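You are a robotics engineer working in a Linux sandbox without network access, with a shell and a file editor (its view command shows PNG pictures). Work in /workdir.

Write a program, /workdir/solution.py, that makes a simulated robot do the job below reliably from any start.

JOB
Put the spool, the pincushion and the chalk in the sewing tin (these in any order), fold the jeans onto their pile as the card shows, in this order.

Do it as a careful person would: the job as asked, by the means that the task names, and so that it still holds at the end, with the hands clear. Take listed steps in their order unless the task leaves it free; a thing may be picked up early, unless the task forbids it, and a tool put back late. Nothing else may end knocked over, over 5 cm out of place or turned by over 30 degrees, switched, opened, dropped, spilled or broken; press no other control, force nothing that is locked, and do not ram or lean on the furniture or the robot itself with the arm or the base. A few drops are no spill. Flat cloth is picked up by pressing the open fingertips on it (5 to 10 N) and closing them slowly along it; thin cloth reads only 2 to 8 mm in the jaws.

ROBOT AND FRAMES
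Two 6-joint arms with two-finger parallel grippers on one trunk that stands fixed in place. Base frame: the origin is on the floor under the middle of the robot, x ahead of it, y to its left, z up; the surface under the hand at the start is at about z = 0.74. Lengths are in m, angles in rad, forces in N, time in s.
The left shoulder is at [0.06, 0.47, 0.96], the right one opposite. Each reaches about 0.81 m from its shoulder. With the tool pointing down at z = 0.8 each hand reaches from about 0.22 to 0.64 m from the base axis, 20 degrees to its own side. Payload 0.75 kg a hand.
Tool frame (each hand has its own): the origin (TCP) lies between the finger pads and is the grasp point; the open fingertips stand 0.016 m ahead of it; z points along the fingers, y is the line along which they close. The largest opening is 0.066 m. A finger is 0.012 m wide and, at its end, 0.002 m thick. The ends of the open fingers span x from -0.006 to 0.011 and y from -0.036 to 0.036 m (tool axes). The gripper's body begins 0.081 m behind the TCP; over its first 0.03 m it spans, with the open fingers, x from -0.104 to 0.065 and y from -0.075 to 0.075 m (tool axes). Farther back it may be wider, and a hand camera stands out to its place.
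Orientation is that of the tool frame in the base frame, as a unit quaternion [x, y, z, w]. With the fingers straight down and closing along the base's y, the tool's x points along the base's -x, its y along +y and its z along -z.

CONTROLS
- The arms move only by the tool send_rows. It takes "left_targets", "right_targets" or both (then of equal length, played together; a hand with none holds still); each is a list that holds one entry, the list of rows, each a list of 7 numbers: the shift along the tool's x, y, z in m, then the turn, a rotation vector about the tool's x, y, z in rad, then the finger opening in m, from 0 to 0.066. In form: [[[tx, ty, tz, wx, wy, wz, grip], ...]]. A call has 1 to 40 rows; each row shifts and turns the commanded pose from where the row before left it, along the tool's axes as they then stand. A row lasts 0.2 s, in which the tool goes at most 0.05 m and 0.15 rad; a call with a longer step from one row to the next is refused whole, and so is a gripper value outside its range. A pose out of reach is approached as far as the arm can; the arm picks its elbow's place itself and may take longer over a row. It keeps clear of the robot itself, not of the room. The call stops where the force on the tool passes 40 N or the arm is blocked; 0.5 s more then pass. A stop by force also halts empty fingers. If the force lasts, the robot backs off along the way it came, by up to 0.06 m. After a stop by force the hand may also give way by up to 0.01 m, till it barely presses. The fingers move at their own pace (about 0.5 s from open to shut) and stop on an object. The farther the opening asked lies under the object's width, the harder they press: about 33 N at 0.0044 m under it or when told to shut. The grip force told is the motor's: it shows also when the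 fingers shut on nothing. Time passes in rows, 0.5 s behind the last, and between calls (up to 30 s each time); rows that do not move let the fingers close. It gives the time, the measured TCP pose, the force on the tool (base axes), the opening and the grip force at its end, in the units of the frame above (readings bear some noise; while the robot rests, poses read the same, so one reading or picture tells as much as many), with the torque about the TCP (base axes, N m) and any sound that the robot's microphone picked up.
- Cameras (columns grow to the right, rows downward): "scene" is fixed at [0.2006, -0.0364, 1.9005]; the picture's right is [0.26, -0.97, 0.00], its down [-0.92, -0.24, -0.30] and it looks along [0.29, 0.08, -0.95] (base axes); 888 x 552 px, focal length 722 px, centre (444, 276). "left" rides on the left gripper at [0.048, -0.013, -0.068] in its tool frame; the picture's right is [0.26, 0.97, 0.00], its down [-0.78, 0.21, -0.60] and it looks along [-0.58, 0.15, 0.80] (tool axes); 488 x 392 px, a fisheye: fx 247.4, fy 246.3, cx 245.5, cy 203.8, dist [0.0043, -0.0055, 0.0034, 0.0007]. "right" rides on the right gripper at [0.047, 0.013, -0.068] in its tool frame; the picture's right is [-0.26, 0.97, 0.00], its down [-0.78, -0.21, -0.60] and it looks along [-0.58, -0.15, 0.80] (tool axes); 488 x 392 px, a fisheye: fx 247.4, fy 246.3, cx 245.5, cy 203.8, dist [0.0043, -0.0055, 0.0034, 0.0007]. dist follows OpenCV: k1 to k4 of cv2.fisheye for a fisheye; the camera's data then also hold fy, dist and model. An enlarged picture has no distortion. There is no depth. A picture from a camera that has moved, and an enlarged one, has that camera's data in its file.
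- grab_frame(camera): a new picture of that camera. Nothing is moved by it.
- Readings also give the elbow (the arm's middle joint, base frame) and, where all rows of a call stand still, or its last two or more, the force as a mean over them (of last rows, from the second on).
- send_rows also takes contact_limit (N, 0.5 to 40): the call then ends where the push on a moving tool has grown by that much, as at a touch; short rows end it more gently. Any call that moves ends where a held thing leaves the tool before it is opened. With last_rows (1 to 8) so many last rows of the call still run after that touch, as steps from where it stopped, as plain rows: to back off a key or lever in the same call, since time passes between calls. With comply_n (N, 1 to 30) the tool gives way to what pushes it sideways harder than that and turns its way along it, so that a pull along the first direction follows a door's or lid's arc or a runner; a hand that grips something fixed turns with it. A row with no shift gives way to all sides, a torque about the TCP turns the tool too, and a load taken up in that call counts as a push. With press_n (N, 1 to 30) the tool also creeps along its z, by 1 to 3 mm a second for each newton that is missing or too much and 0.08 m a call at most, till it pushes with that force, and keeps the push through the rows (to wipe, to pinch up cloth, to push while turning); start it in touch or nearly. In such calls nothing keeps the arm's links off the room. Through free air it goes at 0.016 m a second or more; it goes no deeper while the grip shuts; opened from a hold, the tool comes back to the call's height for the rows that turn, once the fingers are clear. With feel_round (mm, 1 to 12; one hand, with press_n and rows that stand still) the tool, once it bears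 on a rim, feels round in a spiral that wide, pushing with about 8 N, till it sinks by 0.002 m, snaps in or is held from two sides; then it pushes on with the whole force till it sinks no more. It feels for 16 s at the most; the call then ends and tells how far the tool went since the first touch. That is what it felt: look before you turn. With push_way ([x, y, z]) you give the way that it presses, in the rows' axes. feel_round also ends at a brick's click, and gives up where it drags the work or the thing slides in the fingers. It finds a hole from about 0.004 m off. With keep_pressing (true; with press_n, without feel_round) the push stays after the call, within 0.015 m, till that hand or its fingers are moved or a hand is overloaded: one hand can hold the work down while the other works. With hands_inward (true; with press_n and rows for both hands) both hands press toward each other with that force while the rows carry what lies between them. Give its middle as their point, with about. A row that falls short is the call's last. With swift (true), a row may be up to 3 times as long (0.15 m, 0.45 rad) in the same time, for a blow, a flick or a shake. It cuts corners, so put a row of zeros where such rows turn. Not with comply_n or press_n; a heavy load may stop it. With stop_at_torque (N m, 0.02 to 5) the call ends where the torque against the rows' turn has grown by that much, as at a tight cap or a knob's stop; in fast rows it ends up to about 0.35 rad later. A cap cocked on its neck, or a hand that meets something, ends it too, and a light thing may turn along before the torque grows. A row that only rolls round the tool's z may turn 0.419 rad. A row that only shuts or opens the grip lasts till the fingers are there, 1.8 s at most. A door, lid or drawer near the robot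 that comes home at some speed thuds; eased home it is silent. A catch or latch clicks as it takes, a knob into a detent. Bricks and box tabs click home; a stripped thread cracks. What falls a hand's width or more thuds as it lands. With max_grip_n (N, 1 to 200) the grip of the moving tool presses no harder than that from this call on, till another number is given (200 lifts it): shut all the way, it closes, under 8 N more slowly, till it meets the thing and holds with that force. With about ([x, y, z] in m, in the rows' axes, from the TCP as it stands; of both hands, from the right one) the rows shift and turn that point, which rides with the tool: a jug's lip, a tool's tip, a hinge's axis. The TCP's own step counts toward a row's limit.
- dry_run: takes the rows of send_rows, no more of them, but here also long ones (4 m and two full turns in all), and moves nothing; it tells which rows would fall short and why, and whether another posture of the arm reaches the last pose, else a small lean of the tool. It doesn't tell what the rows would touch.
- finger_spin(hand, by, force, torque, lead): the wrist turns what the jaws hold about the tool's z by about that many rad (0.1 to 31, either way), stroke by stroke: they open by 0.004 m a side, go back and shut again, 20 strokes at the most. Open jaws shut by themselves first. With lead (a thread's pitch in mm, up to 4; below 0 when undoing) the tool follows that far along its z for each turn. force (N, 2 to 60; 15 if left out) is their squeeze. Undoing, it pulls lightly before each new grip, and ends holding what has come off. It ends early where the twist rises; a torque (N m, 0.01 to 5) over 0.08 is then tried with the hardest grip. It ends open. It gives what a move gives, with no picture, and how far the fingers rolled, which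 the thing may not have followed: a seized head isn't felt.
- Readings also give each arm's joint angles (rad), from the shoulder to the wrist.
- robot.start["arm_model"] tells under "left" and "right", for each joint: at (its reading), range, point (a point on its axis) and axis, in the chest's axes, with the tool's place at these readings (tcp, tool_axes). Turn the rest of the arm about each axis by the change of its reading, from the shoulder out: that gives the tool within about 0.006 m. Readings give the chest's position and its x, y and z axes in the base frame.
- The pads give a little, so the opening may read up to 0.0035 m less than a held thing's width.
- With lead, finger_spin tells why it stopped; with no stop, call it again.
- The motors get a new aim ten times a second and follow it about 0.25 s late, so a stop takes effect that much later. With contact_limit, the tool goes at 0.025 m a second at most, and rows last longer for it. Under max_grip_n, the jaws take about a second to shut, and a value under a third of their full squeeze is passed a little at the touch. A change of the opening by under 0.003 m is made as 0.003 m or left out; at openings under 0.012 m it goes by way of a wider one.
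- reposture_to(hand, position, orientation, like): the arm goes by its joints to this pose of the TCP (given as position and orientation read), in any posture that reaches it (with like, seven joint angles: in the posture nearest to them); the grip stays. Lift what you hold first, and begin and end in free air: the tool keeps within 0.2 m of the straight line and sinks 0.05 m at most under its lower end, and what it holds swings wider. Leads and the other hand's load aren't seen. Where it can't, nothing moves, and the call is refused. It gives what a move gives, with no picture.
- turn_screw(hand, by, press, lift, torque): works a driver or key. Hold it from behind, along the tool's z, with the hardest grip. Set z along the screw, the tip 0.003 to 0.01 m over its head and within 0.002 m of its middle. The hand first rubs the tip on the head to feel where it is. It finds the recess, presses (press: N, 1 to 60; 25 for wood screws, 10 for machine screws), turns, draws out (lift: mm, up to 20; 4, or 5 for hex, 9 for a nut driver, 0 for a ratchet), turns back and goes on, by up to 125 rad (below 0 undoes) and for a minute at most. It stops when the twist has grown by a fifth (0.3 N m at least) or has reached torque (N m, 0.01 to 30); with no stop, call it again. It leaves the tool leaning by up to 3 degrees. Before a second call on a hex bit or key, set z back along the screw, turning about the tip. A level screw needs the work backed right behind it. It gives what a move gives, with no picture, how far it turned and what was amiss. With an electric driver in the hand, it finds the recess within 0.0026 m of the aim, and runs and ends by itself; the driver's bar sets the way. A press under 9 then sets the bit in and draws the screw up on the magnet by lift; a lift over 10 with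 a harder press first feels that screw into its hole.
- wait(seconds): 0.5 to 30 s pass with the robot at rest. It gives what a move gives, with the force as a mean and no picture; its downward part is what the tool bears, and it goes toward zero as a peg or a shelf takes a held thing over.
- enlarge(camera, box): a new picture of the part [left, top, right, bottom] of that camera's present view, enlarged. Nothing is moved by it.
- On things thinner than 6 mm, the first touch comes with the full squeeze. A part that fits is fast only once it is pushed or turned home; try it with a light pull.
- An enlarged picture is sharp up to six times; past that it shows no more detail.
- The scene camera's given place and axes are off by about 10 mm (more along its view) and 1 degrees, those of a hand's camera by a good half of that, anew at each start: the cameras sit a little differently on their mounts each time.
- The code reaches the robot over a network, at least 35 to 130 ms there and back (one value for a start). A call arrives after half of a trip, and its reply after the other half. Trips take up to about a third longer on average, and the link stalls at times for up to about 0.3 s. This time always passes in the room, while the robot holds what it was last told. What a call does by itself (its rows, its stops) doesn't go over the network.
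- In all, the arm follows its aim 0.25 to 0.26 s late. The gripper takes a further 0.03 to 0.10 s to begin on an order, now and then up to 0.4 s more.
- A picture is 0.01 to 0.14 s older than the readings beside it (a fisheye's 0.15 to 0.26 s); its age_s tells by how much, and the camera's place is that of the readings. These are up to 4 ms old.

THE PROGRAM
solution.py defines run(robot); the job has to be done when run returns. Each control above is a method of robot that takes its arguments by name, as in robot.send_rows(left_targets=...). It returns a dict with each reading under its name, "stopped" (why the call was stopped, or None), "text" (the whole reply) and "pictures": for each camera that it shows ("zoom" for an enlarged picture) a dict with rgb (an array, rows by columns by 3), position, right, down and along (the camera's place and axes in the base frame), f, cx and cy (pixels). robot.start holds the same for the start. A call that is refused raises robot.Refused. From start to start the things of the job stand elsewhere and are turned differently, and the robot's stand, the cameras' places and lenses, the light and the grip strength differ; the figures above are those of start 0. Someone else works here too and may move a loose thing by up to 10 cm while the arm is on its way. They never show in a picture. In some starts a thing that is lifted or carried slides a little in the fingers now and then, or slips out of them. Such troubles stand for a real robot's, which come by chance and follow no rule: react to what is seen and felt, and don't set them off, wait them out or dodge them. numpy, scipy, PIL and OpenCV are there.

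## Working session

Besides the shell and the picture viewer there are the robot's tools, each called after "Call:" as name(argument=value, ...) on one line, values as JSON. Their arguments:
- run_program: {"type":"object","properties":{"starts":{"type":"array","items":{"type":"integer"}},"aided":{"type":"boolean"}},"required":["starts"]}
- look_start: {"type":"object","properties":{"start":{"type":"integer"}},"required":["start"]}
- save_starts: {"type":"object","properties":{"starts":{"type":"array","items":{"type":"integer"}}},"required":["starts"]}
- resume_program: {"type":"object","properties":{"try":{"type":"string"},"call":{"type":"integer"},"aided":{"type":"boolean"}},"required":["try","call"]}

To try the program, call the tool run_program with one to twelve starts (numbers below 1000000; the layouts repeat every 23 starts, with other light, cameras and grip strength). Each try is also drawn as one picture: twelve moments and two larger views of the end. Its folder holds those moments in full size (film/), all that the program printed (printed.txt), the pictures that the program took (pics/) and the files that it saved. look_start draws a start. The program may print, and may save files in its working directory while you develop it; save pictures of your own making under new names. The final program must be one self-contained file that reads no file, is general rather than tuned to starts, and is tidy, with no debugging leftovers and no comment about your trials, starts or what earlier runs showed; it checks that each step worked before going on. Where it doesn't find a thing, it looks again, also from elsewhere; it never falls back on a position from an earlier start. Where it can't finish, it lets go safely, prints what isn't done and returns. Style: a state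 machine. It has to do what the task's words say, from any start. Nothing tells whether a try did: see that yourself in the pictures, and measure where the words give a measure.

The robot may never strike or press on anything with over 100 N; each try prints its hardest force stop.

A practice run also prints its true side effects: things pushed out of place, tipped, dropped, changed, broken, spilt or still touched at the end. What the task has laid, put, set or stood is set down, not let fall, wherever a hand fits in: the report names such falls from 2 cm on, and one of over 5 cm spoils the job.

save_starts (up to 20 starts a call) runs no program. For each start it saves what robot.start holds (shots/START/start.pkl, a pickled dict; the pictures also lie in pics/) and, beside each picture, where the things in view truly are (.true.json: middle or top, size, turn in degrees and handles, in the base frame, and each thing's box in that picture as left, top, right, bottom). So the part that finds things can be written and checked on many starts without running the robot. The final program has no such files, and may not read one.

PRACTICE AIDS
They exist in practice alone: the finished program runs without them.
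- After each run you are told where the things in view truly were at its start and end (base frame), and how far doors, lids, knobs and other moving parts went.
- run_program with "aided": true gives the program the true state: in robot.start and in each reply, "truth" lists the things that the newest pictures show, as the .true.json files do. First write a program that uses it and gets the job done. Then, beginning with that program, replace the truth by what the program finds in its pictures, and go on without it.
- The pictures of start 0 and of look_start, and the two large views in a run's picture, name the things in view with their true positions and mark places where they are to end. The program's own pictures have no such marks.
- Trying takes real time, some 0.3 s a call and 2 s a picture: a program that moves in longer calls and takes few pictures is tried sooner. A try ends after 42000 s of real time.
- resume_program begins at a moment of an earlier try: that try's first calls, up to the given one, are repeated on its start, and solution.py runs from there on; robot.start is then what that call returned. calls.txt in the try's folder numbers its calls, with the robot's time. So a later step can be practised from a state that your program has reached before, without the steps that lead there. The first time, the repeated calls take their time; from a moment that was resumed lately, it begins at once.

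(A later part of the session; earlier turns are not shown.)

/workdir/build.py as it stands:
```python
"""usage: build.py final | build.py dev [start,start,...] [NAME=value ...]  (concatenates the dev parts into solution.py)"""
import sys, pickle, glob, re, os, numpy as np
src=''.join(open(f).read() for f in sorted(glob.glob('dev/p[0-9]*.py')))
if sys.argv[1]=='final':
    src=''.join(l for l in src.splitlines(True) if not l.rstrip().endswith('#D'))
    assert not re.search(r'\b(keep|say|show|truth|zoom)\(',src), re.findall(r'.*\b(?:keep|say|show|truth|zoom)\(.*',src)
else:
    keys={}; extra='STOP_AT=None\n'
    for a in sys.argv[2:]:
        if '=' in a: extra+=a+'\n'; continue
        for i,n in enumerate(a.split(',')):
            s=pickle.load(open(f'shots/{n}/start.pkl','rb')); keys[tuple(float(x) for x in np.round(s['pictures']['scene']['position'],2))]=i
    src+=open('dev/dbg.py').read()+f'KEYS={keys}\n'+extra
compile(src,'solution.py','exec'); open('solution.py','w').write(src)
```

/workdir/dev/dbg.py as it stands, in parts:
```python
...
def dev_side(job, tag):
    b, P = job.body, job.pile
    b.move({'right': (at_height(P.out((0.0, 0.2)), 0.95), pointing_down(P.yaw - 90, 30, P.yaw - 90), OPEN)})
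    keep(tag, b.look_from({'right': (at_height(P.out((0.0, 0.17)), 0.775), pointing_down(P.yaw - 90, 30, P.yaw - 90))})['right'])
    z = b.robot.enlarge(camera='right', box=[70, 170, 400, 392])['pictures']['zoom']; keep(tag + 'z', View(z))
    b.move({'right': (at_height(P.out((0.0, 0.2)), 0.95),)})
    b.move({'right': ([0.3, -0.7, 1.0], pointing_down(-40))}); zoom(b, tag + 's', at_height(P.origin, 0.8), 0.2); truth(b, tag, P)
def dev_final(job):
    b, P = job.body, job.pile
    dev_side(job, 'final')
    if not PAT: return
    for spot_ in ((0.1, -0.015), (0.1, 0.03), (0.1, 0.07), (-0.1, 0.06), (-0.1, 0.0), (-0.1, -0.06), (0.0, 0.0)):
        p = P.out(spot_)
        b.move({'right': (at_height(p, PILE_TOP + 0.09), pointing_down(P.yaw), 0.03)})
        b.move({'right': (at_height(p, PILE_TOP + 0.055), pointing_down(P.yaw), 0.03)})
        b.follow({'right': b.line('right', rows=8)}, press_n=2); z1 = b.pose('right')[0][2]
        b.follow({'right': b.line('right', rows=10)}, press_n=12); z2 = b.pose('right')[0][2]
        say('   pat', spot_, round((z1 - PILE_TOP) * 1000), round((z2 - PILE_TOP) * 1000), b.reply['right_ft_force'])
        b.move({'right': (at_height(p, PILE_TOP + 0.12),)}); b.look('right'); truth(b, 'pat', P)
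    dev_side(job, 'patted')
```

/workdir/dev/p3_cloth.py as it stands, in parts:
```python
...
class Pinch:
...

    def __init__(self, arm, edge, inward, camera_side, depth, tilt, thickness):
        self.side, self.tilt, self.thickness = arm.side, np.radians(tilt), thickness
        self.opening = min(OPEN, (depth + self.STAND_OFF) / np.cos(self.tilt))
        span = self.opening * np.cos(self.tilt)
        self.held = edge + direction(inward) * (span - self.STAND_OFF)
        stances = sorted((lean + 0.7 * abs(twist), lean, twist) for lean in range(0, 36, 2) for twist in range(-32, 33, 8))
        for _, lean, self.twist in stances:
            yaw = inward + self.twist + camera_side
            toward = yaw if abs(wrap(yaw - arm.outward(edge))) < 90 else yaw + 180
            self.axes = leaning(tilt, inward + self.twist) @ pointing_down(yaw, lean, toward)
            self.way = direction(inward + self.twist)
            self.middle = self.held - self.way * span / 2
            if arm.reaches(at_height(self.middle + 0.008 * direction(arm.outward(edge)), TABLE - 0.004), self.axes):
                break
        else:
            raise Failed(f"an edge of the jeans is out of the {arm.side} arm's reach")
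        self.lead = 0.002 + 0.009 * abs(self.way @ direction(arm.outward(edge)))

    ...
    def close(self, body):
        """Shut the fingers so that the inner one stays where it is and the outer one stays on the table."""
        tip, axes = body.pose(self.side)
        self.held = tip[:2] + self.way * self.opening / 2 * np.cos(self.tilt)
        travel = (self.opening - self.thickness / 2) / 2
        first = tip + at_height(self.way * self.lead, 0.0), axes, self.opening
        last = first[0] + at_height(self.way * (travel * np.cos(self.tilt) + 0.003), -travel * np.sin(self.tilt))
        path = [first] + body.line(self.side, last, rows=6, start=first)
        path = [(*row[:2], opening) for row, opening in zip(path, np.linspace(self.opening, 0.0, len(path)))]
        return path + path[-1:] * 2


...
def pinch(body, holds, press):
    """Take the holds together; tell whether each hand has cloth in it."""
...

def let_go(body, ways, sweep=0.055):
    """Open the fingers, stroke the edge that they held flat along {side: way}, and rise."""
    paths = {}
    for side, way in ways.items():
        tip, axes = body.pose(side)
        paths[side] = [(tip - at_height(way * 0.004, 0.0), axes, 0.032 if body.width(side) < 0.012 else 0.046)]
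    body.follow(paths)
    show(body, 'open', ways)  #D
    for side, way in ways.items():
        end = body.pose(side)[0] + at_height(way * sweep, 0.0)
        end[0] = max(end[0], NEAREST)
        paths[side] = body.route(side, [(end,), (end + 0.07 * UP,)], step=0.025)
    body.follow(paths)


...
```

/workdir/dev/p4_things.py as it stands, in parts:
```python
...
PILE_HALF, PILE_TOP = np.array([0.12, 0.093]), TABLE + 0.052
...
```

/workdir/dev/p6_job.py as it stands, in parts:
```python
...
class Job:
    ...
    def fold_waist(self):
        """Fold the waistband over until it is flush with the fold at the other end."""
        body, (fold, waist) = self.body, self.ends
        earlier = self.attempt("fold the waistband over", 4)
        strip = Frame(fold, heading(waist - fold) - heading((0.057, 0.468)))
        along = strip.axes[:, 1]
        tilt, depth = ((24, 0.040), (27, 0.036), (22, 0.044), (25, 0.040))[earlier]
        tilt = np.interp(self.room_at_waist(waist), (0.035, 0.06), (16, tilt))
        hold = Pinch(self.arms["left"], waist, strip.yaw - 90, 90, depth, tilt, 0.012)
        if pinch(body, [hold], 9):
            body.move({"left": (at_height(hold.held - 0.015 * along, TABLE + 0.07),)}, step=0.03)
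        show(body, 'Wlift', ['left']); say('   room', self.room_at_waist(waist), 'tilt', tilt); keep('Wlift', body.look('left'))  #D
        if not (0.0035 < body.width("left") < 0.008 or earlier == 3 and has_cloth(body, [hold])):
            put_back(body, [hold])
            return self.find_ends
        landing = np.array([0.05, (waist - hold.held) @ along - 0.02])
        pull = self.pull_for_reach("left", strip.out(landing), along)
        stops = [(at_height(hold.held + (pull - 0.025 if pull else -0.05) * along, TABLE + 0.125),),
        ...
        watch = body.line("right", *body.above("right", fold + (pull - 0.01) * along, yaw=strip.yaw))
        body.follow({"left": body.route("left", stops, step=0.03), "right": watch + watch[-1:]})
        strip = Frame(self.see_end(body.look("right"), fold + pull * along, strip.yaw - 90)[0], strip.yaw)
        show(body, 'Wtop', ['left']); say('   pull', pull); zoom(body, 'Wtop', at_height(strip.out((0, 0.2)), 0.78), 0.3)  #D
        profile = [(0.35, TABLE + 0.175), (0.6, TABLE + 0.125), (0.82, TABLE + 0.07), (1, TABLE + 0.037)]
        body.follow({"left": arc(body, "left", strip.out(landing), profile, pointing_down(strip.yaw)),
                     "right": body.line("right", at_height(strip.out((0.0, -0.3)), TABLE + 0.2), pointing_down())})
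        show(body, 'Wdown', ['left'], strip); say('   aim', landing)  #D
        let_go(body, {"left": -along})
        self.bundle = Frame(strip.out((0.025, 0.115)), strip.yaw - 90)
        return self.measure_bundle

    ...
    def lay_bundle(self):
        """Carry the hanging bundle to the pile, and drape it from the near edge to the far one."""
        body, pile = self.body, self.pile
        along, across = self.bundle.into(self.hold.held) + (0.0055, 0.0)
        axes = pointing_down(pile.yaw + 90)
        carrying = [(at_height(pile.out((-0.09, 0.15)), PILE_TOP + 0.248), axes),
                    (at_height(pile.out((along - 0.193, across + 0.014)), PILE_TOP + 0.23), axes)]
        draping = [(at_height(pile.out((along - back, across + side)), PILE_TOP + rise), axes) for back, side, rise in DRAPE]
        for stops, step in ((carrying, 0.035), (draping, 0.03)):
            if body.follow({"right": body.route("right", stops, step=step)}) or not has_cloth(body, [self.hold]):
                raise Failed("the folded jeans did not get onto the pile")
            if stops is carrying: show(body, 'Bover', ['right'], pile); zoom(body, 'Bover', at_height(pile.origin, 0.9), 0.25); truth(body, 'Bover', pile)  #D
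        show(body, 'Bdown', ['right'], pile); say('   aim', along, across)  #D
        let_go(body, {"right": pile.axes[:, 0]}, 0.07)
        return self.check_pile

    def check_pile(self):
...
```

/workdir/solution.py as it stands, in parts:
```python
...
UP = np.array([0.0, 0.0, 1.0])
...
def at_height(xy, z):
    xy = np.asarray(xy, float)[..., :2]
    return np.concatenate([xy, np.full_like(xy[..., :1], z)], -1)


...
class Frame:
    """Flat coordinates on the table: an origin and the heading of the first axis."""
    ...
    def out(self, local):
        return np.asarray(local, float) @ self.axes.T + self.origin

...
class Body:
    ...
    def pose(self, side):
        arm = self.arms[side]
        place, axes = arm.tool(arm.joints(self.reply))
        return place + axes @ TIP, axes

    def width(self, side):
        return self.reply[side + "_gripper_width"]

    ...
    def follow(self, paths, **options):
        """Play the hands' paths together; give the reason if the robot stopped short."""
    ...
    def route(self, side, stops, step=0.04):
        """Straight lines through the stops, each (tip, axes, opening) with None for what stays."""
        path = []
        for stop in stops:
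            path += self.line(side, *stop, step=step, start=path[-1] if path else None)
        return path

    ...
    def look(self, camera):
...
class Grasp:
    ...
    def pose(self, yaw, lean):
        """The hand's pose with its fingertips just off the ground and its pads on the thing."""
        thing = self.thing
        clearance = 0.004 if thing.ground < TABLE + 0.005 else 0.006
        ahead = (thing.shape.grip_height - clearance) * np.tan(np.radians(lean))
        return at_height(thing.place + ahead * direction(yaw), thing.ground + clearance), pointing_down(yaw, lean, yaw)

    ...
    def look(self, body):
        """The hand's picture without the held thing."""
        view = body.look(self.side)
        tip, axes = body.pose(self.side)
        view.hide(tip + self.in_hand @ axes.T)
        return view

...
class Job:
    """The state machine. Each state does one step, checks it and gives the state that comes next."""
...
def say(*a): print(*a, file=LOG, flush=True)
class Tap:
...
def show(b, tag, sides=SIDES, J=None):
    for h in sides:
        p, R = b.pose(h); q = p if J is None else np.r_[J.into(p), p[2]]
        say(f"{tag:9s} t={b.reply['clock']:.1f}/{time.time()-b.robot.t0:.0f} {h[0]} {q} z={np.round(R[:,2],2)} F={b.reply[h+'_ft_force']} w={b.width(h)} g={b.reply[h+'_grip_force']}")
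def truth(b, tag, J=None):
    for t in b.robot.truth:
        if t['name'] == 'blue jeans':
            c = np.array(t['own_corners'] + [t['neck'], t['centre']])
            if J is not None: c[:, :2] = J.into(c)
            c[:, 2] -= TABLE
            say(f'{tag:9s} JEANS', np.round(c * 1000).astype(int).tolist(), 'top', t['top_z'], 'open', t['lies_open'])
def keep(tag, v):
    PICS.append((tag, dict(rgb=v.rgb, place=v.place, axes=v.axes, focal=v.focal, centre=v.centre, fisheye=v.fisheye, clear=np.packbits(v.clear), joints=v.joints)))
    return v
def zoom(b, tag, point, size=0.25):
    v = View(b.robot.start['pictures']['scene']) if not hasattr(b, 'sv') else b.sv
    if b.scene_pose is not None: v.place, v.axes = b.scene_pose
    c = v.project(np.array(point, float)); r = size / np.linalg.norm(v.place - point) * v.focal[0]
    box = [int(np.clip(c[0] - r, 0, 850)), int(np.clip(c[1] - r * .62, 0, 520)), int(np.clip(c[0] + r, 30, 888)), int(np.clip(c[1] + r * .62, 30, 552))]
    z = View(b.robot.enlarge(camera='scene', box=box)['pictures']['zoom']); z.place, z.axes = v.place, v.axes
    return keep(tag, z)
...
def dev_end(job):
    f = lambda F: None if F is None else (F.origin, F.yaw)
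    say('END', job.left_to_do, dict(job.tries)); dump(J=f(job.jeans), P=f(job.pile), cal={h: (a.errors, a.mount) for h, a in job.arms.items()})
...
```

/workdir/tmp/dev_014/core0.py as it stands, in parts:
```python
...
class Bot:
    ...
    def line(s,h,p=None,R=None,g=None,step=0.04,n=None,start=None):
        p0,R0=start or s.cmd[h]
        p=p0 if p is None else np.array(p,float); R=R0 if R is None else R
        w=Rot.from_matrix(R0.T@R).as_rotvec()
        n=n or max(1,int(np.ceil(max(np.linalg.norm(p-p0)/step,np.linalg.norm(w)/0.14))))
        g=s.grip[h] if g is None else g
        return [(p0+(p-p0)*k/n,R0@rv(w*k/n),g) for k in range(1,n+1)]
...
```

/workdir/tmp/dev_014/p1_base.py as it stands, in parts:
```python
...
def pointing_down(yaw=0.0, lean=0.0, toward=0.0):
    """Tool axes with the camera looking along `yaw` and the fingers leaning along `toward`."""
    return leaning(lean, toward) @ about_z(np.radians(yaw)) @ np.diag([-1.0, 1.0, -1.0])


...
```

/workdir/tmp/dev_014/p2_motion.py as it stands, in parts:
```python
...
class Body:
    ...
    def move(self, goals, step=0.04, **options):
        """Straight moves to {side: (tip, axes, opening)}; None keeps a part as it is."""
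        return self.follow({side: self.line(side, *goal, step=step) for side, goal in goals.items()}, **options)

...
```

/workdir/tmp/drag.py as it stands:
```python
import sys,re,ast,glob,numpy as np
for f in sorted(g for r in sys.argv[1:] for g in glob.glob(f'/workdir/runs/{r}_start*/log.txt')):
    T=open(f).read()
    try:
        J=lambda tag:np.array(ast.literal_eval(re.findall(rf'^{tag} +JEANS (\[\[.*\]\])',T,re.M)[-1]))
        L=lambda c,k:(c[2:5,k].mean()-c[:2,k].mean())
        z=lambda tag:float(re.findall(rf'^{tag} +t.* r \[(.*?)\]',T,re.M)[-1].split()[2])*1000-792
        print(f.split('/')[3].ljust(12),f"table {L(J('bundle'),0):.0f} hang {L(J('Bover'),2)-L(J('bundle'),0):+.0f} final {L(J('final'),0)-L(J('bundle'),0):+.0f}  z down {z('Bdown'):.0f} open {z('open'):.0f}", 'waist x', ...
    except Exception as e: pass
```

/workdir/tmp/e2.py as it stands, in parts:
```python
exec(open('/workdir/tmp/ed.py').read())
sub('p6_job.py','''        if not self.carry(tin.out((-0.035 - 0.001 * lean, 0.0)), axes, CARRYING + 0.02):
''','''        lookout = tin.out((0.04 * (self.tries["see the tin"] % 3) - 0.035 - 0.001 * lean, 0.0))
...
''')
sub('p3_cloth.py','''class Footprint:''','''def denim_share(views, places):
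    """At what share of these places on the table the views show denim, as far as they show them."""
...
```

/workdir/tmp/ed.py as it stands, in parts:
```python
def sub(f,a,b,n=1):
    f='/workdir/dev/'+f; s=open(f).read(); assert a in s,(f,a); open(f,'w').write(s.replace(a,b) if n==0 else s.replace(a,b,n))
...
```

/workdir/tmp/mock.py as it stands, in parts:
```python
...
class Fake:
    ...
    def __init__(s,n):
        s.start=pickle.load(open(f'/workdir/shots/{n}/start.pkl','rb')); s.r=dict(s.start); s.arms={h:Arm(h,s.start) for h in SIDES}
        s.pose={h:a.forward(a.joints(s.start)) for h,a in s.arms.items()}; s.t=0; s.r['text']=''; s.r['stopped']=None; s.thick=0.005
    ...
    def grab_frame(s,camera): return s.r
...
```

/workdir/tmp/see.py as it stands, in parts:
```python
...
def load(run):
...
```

```bash
cd /workdir && cat > tmp/resume.py <<'E'
"""resume.py run_dir experiment.py [NAME=value..]: solution.py that restores the calibration of that run and runs the experiment's go(job)"""
import sys,pickle,glob,subprocess,numpy as np
subprocess.run(['python3','build.py','dev',*sys.argv[3:]],check=True)
_,extra=pickle.load(open(f'runs/{sys.argv[1]}/pics.pkl','rb'))
L=lambda x:np.asarray(x).tolist()
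cal={h:(L(e),L(m[0]),L(m[1])) for h,(e,m) in extra['cal'].items()}
src=open('solution.py').read()+f'''
CAL={cal}; JF={(L(extra['J'][0]),extra['J'][1])}; PF={(L(extra['P'][0]),extra['P'][1])}
def run(robot):
    robot = Tap(robot); robot.start = dict(robot.start)
    robot.start['pictures'] = {{c: robot.grab_frame(camera=c)['pictures'][c] for c in ('left', 'right', 'scene')}}
    job = Job(robot); job.jeans, job.pile = Frame(*JF), Frame(*PF)
    for h, (e, a, b) in CAL.items():
        job.arms[h].errors, job.arms[h].mount = np.array(e), (np.array(a), np.array(b))
        if job.body.width(h) < 0.02: job.arms[h].grip = 0.0
    try: go(job)
    except Exception: say('FAILED', traceback.format_exc())
    finally: dev_end(job)
'''+open(sys.argv[2]).read()
open('solution.py','w').write(src)
E
cat > tmp/x1.py <<'E'
def go(job):
    b, P = job.body, job.pile; way = P.axes[:, 0]
    def note(tag): show(b, tag, ['right'], P); keep(tag, b.look('right')); zoom(b, tag + 's', at_height(P.out((0.08, 0)), 0.82), 0.13); truth(b, tag, P)
    note('down')
    tip, axes = b.pose('right')
    b.follow({'right': [(tip - at_height(way * 0.004, 0.0), axes, OPENING)]}); note('open')
    end = b.pose('right')[0] + at_height(way * 0.07, RISE)
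    b.follow({'right': b.route('right', [(end,), (end + 0.07 * UP,)], step=0.025)}); note('swept')
E
python3 tmp/resume.py 015_start5 tmp/x1.py OPENING=0.032 RISE=0.0
```

```text
(no output)
```

Call:
resume_program(try="015_start5", call=186, aided=true)

```text
start 5: the program ran to its end; ended at 235 s after 11 calls; force stops 0; side effects: none; picture: runs/016_start5/film.png
truly, at the start (base frame, m): spool middle [0.558, 0.435, 0.76], turned -76.0 degrees; sewing tin top [0.43, 0.47, 0.744], turned -90.0 degrees; pincushion middle [0.716, -0.302, 0.757], turned 96.0 degrees; chalk middle [0.651, 0.449, 0.75], turned 43.0 degrees; blue jeans middle [0.443, 0.038, 0.744], its own corners (two of the hem, then the upper outer ends) [[0.253, -0.28, 0.749], [0.628, -0.283, 0.749], [0.573, 0.361, 0.748], [0.321, 0.363, 0.751]], the middle of its top edge [0.445, 0.363, 0.742], 100% lying open; sewing tin middle [0.43, 0.47, 0.757], turned -90.0 degrees
truly, at the end (base frame, m): spool middle [0.491, 0.469, 0.764], turned -72.0 degrees; sewing tin top [0.431, 0.47, 0.744], turned -90.0 degrees; pincushion middle [0.387, 0.47, 0.761], turned -178.0 degrees; chalk middle [0.447, 0.47, 0.754], turned 0.0 degrees; blue jeans middle [0.413, -0.424, 0.806], its own corners (two of the hem, then the upper outer ends) [[0.351, -0.482, 0.816], [0.325, -0.488, 0.813], [0.546, -0.432, 0.804], [0.538, -0.423, 0.825]], the middle of its top edge [0.528, -0.315, 0.794], 24% lying open; folded jeans middle [0.398, -0.424, 0.779], turned -80.0 degrees; folded jeans middle [0.388, -0.42, 0.753], turned -82.0 degrees; sewing tin middle [0.431, 0.47, 0.757], turned -90.0 degrees
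```

```bash
cd /workdir; cut -c1-200 runs/016_start5/log.txt; python3 tmp/see.py 3 590 "016/5:down,open,swept,downs,opens,swepts"
```

```text
down      t=231.3/5 r [ 0.0834 -0.0021  0.815 ] z=[-0.01  0.   -1.  ] F=[-8.1, -0.3, 4.8] w=0.0113 g=21.5
down      JEANS [[-68, -56, 76], [-93, -59, 73], [83, -30, 113], [73, -25, 103], [104, 83, 85], [-3, -9, 67]] top 0.853 open 0.22
open      t=232.6/19 r [ 0.0847 -0.0031  0.8188] z=[ 0.01  0.01 -1.  ] F=[8.1, 2.3, -3.2] w=0.0322 g=0.2
open      JEANS [[-69, -57, 76], [-94, -60, 72], [94, -26, 117], [79, -24, 111], [109, 83, 77], [-4, -9, 67]] top 0.857 open 0.23
swept     t=234.7/39 r [ 0.1541 -0.0037  0.886 ] z=[ 0.  0. -1.] F=[0.9, 0.2, -4.1] w=0.0322 g=0.0
swept     JEANS [[-59, -57, 76], [-86, -60, 73], [141, -36, 64], [134, -26, 85], [140, 82, 54], [10, -9, 66]] top 0.832 open 0.24
END ['spool', 'chalk', 'pincushion', 'jeans'] {}
```

View /workdir/tmp/t.png

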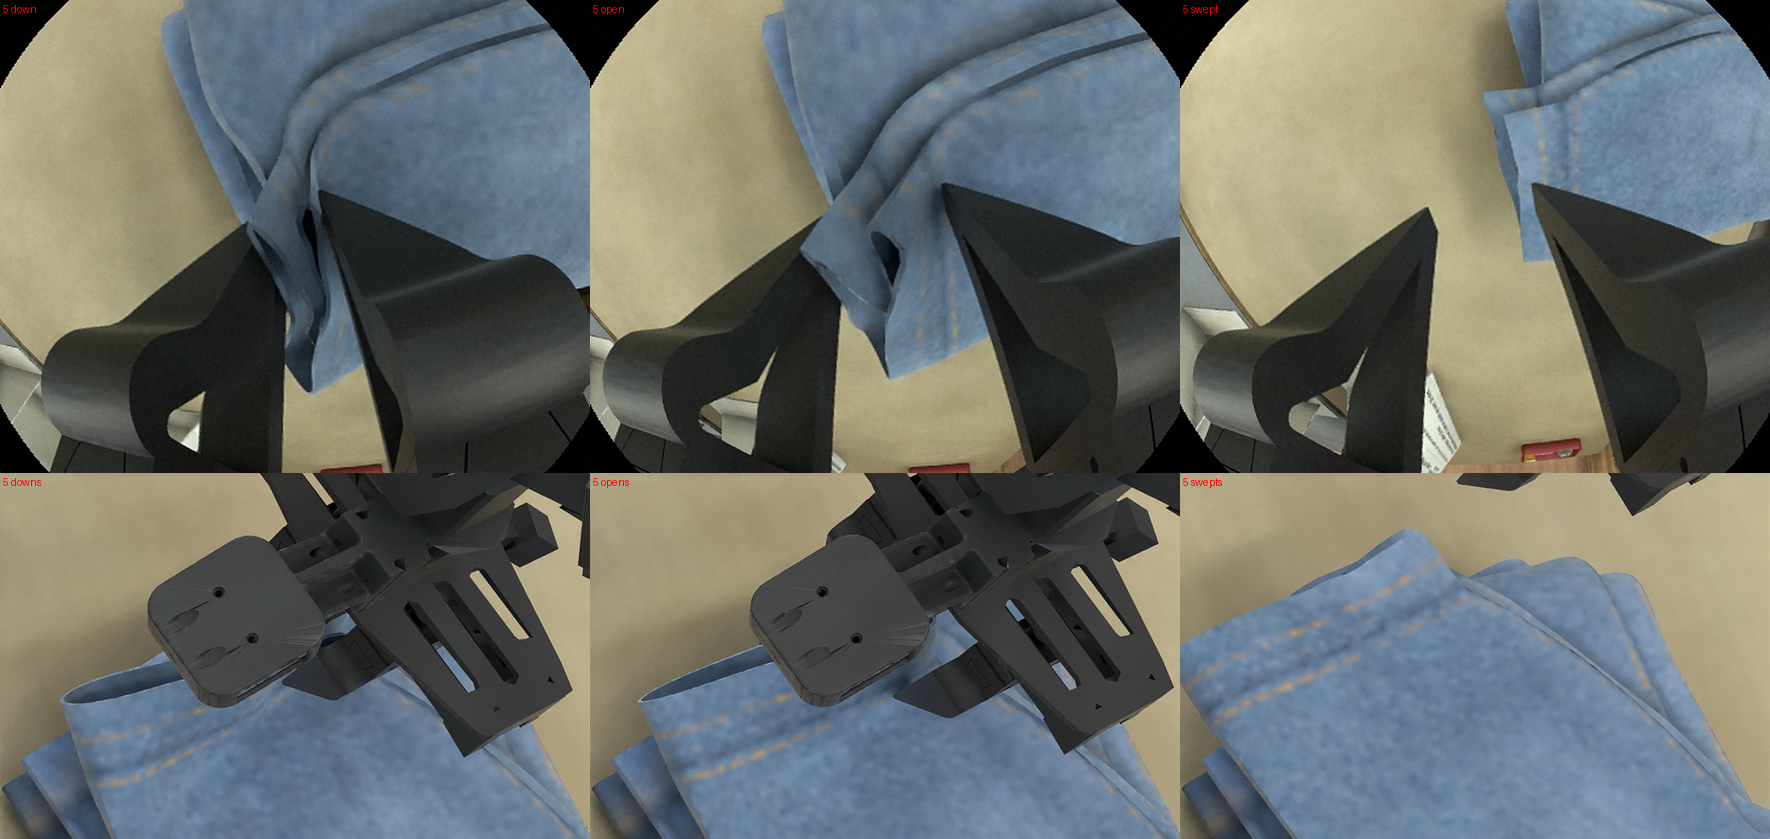

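```bash
cd /workdir && python3 tmp/resume.py 015_start5 tmp/x1.py OPENING=0.032 RISE=0.04
```

```text
(no output)
```

Call:
resume_program(try="015_start5", call=186, aided=true)

```text
start 5: the program ran to its end; ended at 235 s after 11 calls; force stops 0; side effects: none; picture: runs/017_start5/film.png
truly, at the start (base frame, m): spool middle [0.558, 0.435, 0.76], turned -76.0 degrees; sewing tin top [0.43, 0.47, 0.744], turned -90.0 degrees; pincushion middle [0.716, -0.302, 0.757], turned 96.0 degrees; chalk middle [0.651, 0.449, 0.75], turned 43.0 degrees; blue jeans middle [0.443, 0.038, 0.744], its own corners (two of the hem, then the upper outer ends) [[0.253, -0.28, 0.749], [0.628, -0.283, 0.749], [0.573, 0.361, 0.748], [0.321, 0.363, 0.751]], the middle of its top edge [0.445, 0.363, 0.742], 100% lying open; sewing tin middle [0.43, 0.47, 0.757], turned -90.0 degrees
truly, at the end (base frame, m): spool middle [0.491, 0.469, 0.764], turned -72.0 degrees; sewing tin top [0.431, 0.47, 0.744], turned -90.0 degrees; pincushion middle [0.387, 0.47, 0.761], turned -178.0 degrees; chalk middle [0.447, 0.47, 0.754], turned 0.0 degrees; blue jeans middle [0.401, -0.426, 0.806], its own corners (two of the hem, then the upper outer ends) [[0.342, -0.483, 0.816], [0.318, -0.49, 0.812], [0.52, -0.431, 0.83], [0.503, -0.426, 0.839]], the middle of its top edge [0.5, -0.318, 0.806], 24% lying open; folded jeans middle [0.398, -0.424, 0.779], turned -80.0 degrees; folded jeans middle [0.388, -0.42, 0.753], turned -82.0 degrees; sewing tin middle [0.431, 0.47, 0.757], turned -90.0 degrees
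```

```bash
cd /workdir; grep 'swept' runs/017_start5/log.txt | cut -c1-200; python3 tmp/resume.py 015_start5 tmp/x1.py OPENING=0.05 RISE=0.07
```

```text
swept     t=234.8/43 r [ 0.1547 -0.0034  0.927 ] z=[ 0.01  0.   -1.  ] F=[0.9, 0.9, -4.2] w=0.0322 g=0.0
swept     JEANS [[-68, -57, 76], [-93, -60, 72], [115, -31, 90], [99, -24, 99], [112, 84, 66], [-2, -9, 66]] top 0.842 open 0.24
```

Call:
resume_program(try="015_start5", call=186, aided=true)

```text
start 5: the program ran to its end; ended at 235 s after 11 calls; force stops 0; side effects: none; picture: runs/018_start5/film.png
truly, at the start (base frame, m): spool middle [0.558, 0.435, 0.76], turned -76.0 degrees; sewing tin top [0.43, 0.47, 0.744], turned -90.0 degrees; pincushion middle [0.716, -0.302, 0.757], turned 96.0 degrees; chalk middle [0.651, 0.449, 0.75], turned 43.0 degrees; blue jeans middle [0.443, 0.038, 0.744], its own corners (two of the hem, then the upper outer ends) [[0.253, -0.28, 0.749], [0.628, -0.283, 0.749], [0.573, 0.361, 0.748], [0.321, 0.363, 0.751]], the middle of its top edge [0.445, 0.363, 0.742], 100% lying open; sewing tin middle [0.43, 0.47, 0.757], turned -90.0 degrees
truly, at the end (base frame, m): spool middle [0.491, 0.469, 0.764], turned -72.0 degrees; sewing tin top [0.431, 0.47, 0.744], turned -90.0 degrees; pincushion middle [0.387, 0.47, 0.761], turned -178.0 degrees; chalk middle [0.447, 0.47, 0.754], turned 0.0 degrees; blue jeans middle [0.4, -0.426, 0.806], its own corners (two of the hem, then the upper outer ends) [[0.342, -0.483, 0.816], [0.318, -0.49, 0.812], [0.52, -0.431, 0.831], [0.501, -0.426, 0.84]], the middle of its top edge [0.499, -0.318, 0.806], 24% lying open; folded jeans middle [0.398, -0.424, 0.779], turned -80.0 degrees; folded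 jeans middle [0.388, -0.42, 0.753], turned -82.0 degrees; sewing tin middle [0.431, 0.47, 0.757], turned -90.0 degrees
```

```bash
cd /workdir; grep 'swept\|open ' runs/018_start5/log.txt | cut -c1-200; python3 tmp/see.py 4 440 "017/5:swept,swepts" "018/5:swept,swepts"
```

```text
down      JEANS [[-68, -56, 76], [-93, -59, 73], [83, -30, 113], [73, -25, 103], [104, 83, 85], [-3, -9, 67]] top 0.853 open 0.22
open      t=232.6/21 r [ 0.0847 -0.0039  0.8188] z=[ 0.01  0.01 -1.  ] F=[8.1, 1.3, -2.5] w=0.0504 g=0.1
open      JEANS [[-69, -57, 76], [-94, -60, 72], [103, -25, 111], [87, -22, 108], [111, 83, 69], [-3, -9, 67]] top 0.851 open 0.23
swept     t=234.8/38 r [ 0.155  -0.0035  0.9574] z=[ 0.01  0.   -1.  ] F=[0.9, 0.9, -4.0] w=0.0504 g=0.0
swept     JEANS [[-68, -57, 76], [-93, -60, 72], [115, -31, 91], [97, -24, 100], [111, 84, 66], [-3, -9, 66]] top 0.842 open 0.24
```

View /workdir/tmp/t.png

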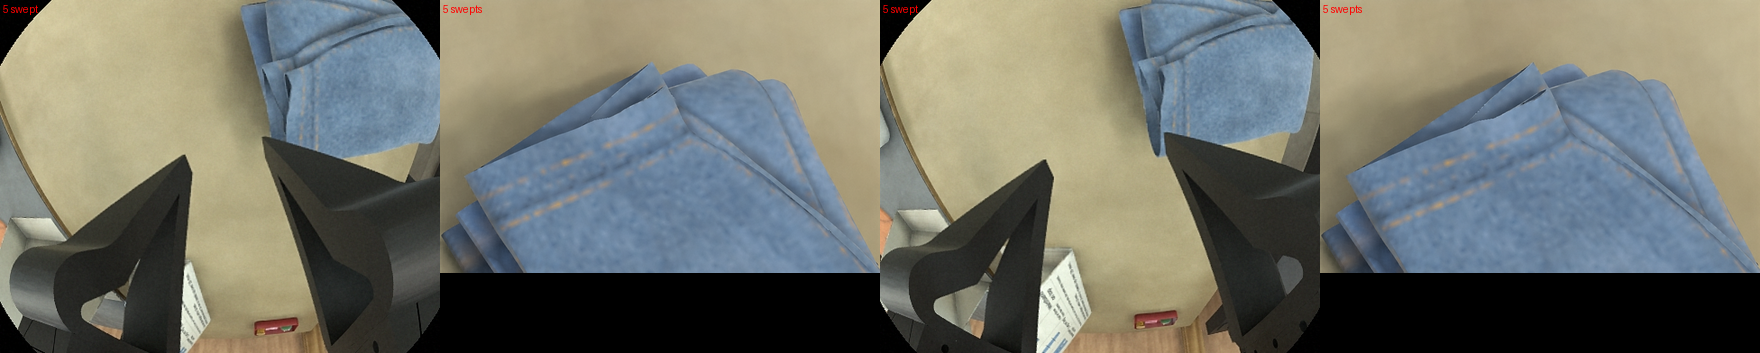

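```bash
cd /workdir && for d in runs/015_start*; do echo -n "${d#runs/} "; grep -h '^final\|^pat' $d/log.txt | sed -e 's/.*top 0.\([0-9]*\).*/\1/' | tr '\n' ' '; grep -h '^   pat' $d/log.txt | head -1; done
cat > tmp/e3.py <<'E'
exec(open('/workdir/tmp/ed.py').read())
sub('p3_cloth.py','''def let_go(body, ways, sweep=0.055):
    """Open the fingers, stroke the edge that they held flat along {side: way}, and rise."""
''','''def let_go(body, ways, sweep=0.055, rise=0.0):
    """Open the fingers, stroke the edge that they held flat along {side: way}, and go up.

    A stiff edge springs flat by itself and a level stroke would drag it: there the stroke rises.
    """
''')
sub('p3_cloth.py','''0.032 if body.width(side) < 0.012 else 0.046)]''','''0.032 if body.width(side) < 0.009 else 0.046)]''')
sub('p3_cloth.py','''at_height(way * sweep, 0.0)''','''at_height(way * sweep, rise)''')
sub('p3_cloth.py','''    def __init__(self, arm, edge, inward, camera_side, depth, tilt, thickness):
        self.side, self.tilt, self.thickness = arm.side, np.radians(tilt), thickness
''','''    def __init__(self, arm, edge, inward, camera_side, depth, tilt, thickness, most_sink=0.02):
        self.side, self.tilt, self.thickness, self.most_sink = arm.side, np.radians(tilt), thickness, most_sink
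''')
sub('p3_cloth.py','''        path = [(*row[:2], opening) for row, opening in zip(path, np.linspace(self.opening, 0.0, len(path)))]
''','''        path = [(at_height(point, max(point[2], tip[2] - self.most_sink)), axes, opening)
                for (point, axes, _), opening in zip(path, np.linspace(self.opening, 0.0, len(path)))]
''')
sub('p6_job.py','''depth, tilt, 0.012)
        if pinch(body, [hold], 9)''','''depth, tilt, 0.012, most_sink=0.007)
        if pinch(body, [hold], 9)''')
sub('p6_job.py','let_go(body, {"left": -along})','let_go(body, {"left": -along}, rise=0.02)')
sub('p6_job.py','''        let_go(body, {"right": pile.axes[:, 0]}, 0.07)
        return self.check_pile
''','''        let_go(body, {"right": pile.axes[:, 0]}, 0.07, rise=0.05)
        return self.pat_waistband

    def pat_waistband(self):
        """Press down the waistband's free corner, where its layers gape."""
        body = self.body
        corner, axes = self.pile.out((0.095, -0.015)), pointing_down(self.pile.yaw)
        say('   before pat'); body.look('right'); truth(body, 'unpatted', self.pile)  #D
        stops = [(at_height(corner, PILE_TOP + height), axes, 0.03) for height in (0.1, 0.05)]
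        body.follow({"right": body.route("right", stops, step=0.03)})
        body.follow({"right": body.line("right", rows=12)}, press_n=10)
        show(body, 'pat', ['right'], self.pile)  #D
        body.move({"right": (at_height(body.pose("right")[0], PILE_TOP + 0.12),)}, step=0.03)
        return self.check_pile
''')
sub('p6_job.py','(0.0055, 0.0)','(0.007, 0.0)')
sub('dbg.py','''    dev_side(job, 'final')
''','''    b.move({'right': ([0.3, -0.7, 1.0], pointing_down(-40))}); zoom(b, 'finals', at_height(P.origin, 0.8), 0.22); truth(b, 'final', P)
''')
E
python3 tmp/e3.py; python3 build.py dev && python3 tmp/mock.py 2,13,18,21,19 2>&1 | tail
```

```text
015_start12 843 834 834 834 836 835 834 834 834    pat (0.1, -0.015) 44 11 [1.1, -0.2, 12.6]
015_start13 839 834 834 834 834 834 833 833 833    pat (0.1, -0.015) 45 12 [-0.9, -0.2, 13.5]
015_start15 838 835 834 834 834 834 834 834 834    pat (0.1, -0.015) 47 10 [1.0, 1.0, 11.6]
015_start17 837 834 834 835 835 835 835 834 834    pat (0.1, -0.015) 46 9 [0.1, 0.7, 12.8]
015_start18 842 832 833 833 833 833 833 833 833    pat (0.1, -0.015) 44 11 [1.7, -0.1, 14.3]
015_start2 838 836 835 836 836 836 837 836 836    pat (0.1, -0.015) 46 11 [0.2, -0.8, 12.0]
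015_start21 842 836 836 837 837 837 837 837 837    pat (0.1, -0.015) 42 12 [-0.5, -0.2, 13.6]
015_start4 838 835 835 836 836 836 836 836 836    pat (0.1, -0.015) 41 9 [-0.8, -1.0, 14.8]
015_start5 832 831 831 831 831 831 831 831 831    pat (0.1, -0.015) 45 9 [-1.3, -0.4, 14.6]
015_start6 837 835 835 835 836 836 835 835 835    pat (0.1, -0.015) 46 11 [0.1, 0.2, 13.5]
015_start7 836 831 831 831 831 828 828 828 828    pat (0.1, -0.015) 46 12 [0.3, -0.3, 14.9]
015_start9 842 834 834 835 834 834 833 833 833    pat (0.1, -0.015) 48 11 [-0.9, 0.7, 12.8]
2 time 107 ok
13 time 107 ok
18 time 108 ok
21 time 109 ok
19 time 108 ok
```

```bash
cd /workdir && cat > tmp/moves.py <<'E'
import sys,re,glob,numpy as np
for f in sorted(g for r in sys.argv[1:] for g in glob.glob(f'/workdir/runs/{r}_start*/log.txt')):
    last={}; state=''; held=set(); out=[]
    for l in open(f):
        if l.startswith('=='): state=l.split()[1]
        if 'left the tool' in l: out.append('SLIP@'+state)
        m=re.match(r'   saw (\w+) \[([^\]]*)\].*err \[([^\]]*)\]',l)
        if m:
            n=m[1]; p=np.array(m[2].split(),float)-np.array(m[3].split(),float)/1000
            if n in last and np.linalg.norm(p-last[n])>0.012 and n not in held: out.append(f'{n} {np.round(last[n],2)}->{np.round(p,2)} @{state}')
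            last[n]=p; held.discard(n)
        if l.startswith('touched'): held|={'spool','chalk','pincushion'}&{name}
        if l.startswith('=='): name=l.split()[2]
        if l.startswith('   no ') and state=='approach_thing': out.append('miss '+l.split()[1])
    if out: print(f.split('/')[3],' | '.join(out))
E
python3 tmp/moves.py 012 013 014 015; sed -n '/== approach_thing spool/,/== stow/p' runs/015_start12/log.txt | cut -c1-150 | head -20
```

```text
012_start0 miss pincushion
012_start9 miss pincushion | chalk [0.59 0.43]->[0.66 0.48] @take_thing | miss pincushion | miss spool | miss pincushion | miss pincushion | miss chalk | miss spool | miss chalk | miss spool | miss chalk
013_start0 miss pincushion | miss chalk | miss pincushion | miss chalk | miss pincushion
013_start14 miss pincushion | miss pincushion | miss chalk
013_start18 miss pincushion | miss pincushion | miss spool | miss chalk | miss spool | miss chalk
013_start2 miss chalk | miss pincushion | miss spool | miss pincushion | miss chalk | miss spool | miss chalk | miss spool
013_start21 miss pincushion | miss spool | miss pincushion | miss spool | miss chalk | miss spool | miss chalk
013_start5 miss pincushion | miss pincushion | miss chalk | miss spool | miss chalk | miss spool
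013_start7 miss pincushion | miss pincushion | miss pincushion | miss pincushion | miss spool | miss chalk | miss spool | miss chalk
013_start9 miss pincushion | miss pincushion | miss chalk
014_start0 miss chalk
014_start3 miss chalk | SLIP@pass_thing | pincushion [ 0.63 -0.4 ]->[ 0.6  -0.36] @pass_thing | SLIP@stow_thing | pincushion [ 0.47 -0.  ]->[ 0.45 -0.01] @stow_thing
015_start12 spool [0.59 0.58]->[0.62 0.54] @approach_thing | spool [0.62 0.54]->[0.63 0.53] @approach_thing
015_start13 SLIP@stow_thing | chalk [0.63 0.37]->[0.6  0.37] @stow_thing | chalk [0.6  0.37]->[0.55 0.43] @approach_thing
015_start15 SLIP@stow_thing | pincushion [0.47 0.03]->[0.48 0.07] @stow_thing
015_start18 SLIP@pass_thing | pincushion [ 0.72 -0.34]->[ 0.66 -0.36] @pass_thing
015_start7 pincushion [ 0.56 -0.5 ]->[ 0.55 -0.57] @approach_thing
== approach_thing spool t=32
hover     t=34.3/46 l [0.5606 0.5843 0.8241] z=[ 0.01  0.   -1.  ] F=[-8.6, -1.8, 1.1] w=0.066 g=0.1
   saw spool [0.599 0.572] yaw 0 g 0.740 fit 0.83 shape 0 err [-25.  33.] dyaw 20 true z 0.76 tilt 0
== approach_thing spool t=34
hover     t=35.4/47 l [0.5702 0.5651 0.8184] z=[ 0.  0. -1.] F=[-12.1, -1.0, 0.8] w=0.066 g=0.1
   saw spool [0.628 0.537] yaw 0 g 0.740 fit 0.85 shape 0 err [-3.  8.] dyaw 19 true z 0.76 tilt 0
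== approach_thing spool t=35
hover     t=36.5/49 l [0.5965 0.5312 0.8285] z=[-0. -0. -1.] F=[-13.0, -0.9, 0.0] w=0.066 g=0.0
   saw spool [0.627 0.539] yaw 0 g 0.740 fit 0.82 shape 0 err [-4. 10.] dyaw 19 true z 0.76 tilt 0
== take_thing spool t=36
down      t=40.7/52 l [0.6226 0.5388 0.7423] z=[-0.01 -0.   -1.  ] F=[3.3, -0.5, 2.9] w=0.066 g=0.0
   aim [0.6267 0.5394 0.744 ] yaw 7 lean 0 width 0.034 blocked False
settled   t=42.6/54 l [0.6272 0.5394 0.743 ] z=[-0. -0. -1.] F=[13.7, 0.5, -3.3] w=0.066 g=0.1
shut      t=45.2/56 l [0.6241 0.539  0.7408] z=[-0.01  0.   -1.  ] F=[3.3, 0.5, -0.2] w=0.0324 g=10.4
   saw spool [0.627 0.539] yaw 0 g 0.740 fit 0.82 shape 0 err [-4.  7.] dyaw 19 true z 0.76 tilt 0
== stow_thing spool t=45
```

```bash
cd /workdir && wc -l dev/*.py && cat build.py
```

```text
    73 dev/core0.py
    78 dev/dbg.py
    25 dev/e1.py
    21 dev/e2.py
    26 dev/e2b.py
    42 dev/e3.py
    60 dev/e4.py
    19 dev/e5.py
   125 dev/e6.py
    89 dev/e7.py
   481 dev/p1_base.py
   149 dev/p2_motion.py
   187 dev/p3_cloth.py
   173 dev/p4_things.py
   105 dev/p5_grasp.py
   605 dev/p6_job.py
    53 dev/vis0.py
  2311 total
"""usage: build.py final | build.py dev [start,start,...] [NAME=value ...]  (concatenates the dev parts into solution.py)"""
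import sys, pickle, glob, re, os, numpy as np
src=''.join(open(f).read() for f in sorted(glob.glob('dev/p[0-9]*.py')))
if sys.argv[1]=='final':
    src=''.join(l for l in src.splitlines(True) if not l.rstrip().endswith('#D'))
    assert not re.search(r'\b(keep|say|show|truth|zoom)\(',src), re.findall(r'.*\b(?:keep|say|show|truth|zoom)\(.*',src)
else:
    keys={}; extra='STOP_AT=None\n'
    for a in sys.argv[2:]:
        if '=' in a: extra+=a+'\n'; continue
        for i,n in enumerate(a.split(',')):
            s=pickle.load(open(f'shots/{n}/start.pkl','rb')); keys[tuple(float(x) for x in np.round(s['pictures']['scene']['position'],2))]=i
    src+=open('dev/dbg.py').read()+f'KEYS={keys}\n'+extra
compile(src,'solution.py','exec'); open('solution.py','w').write(src)
```

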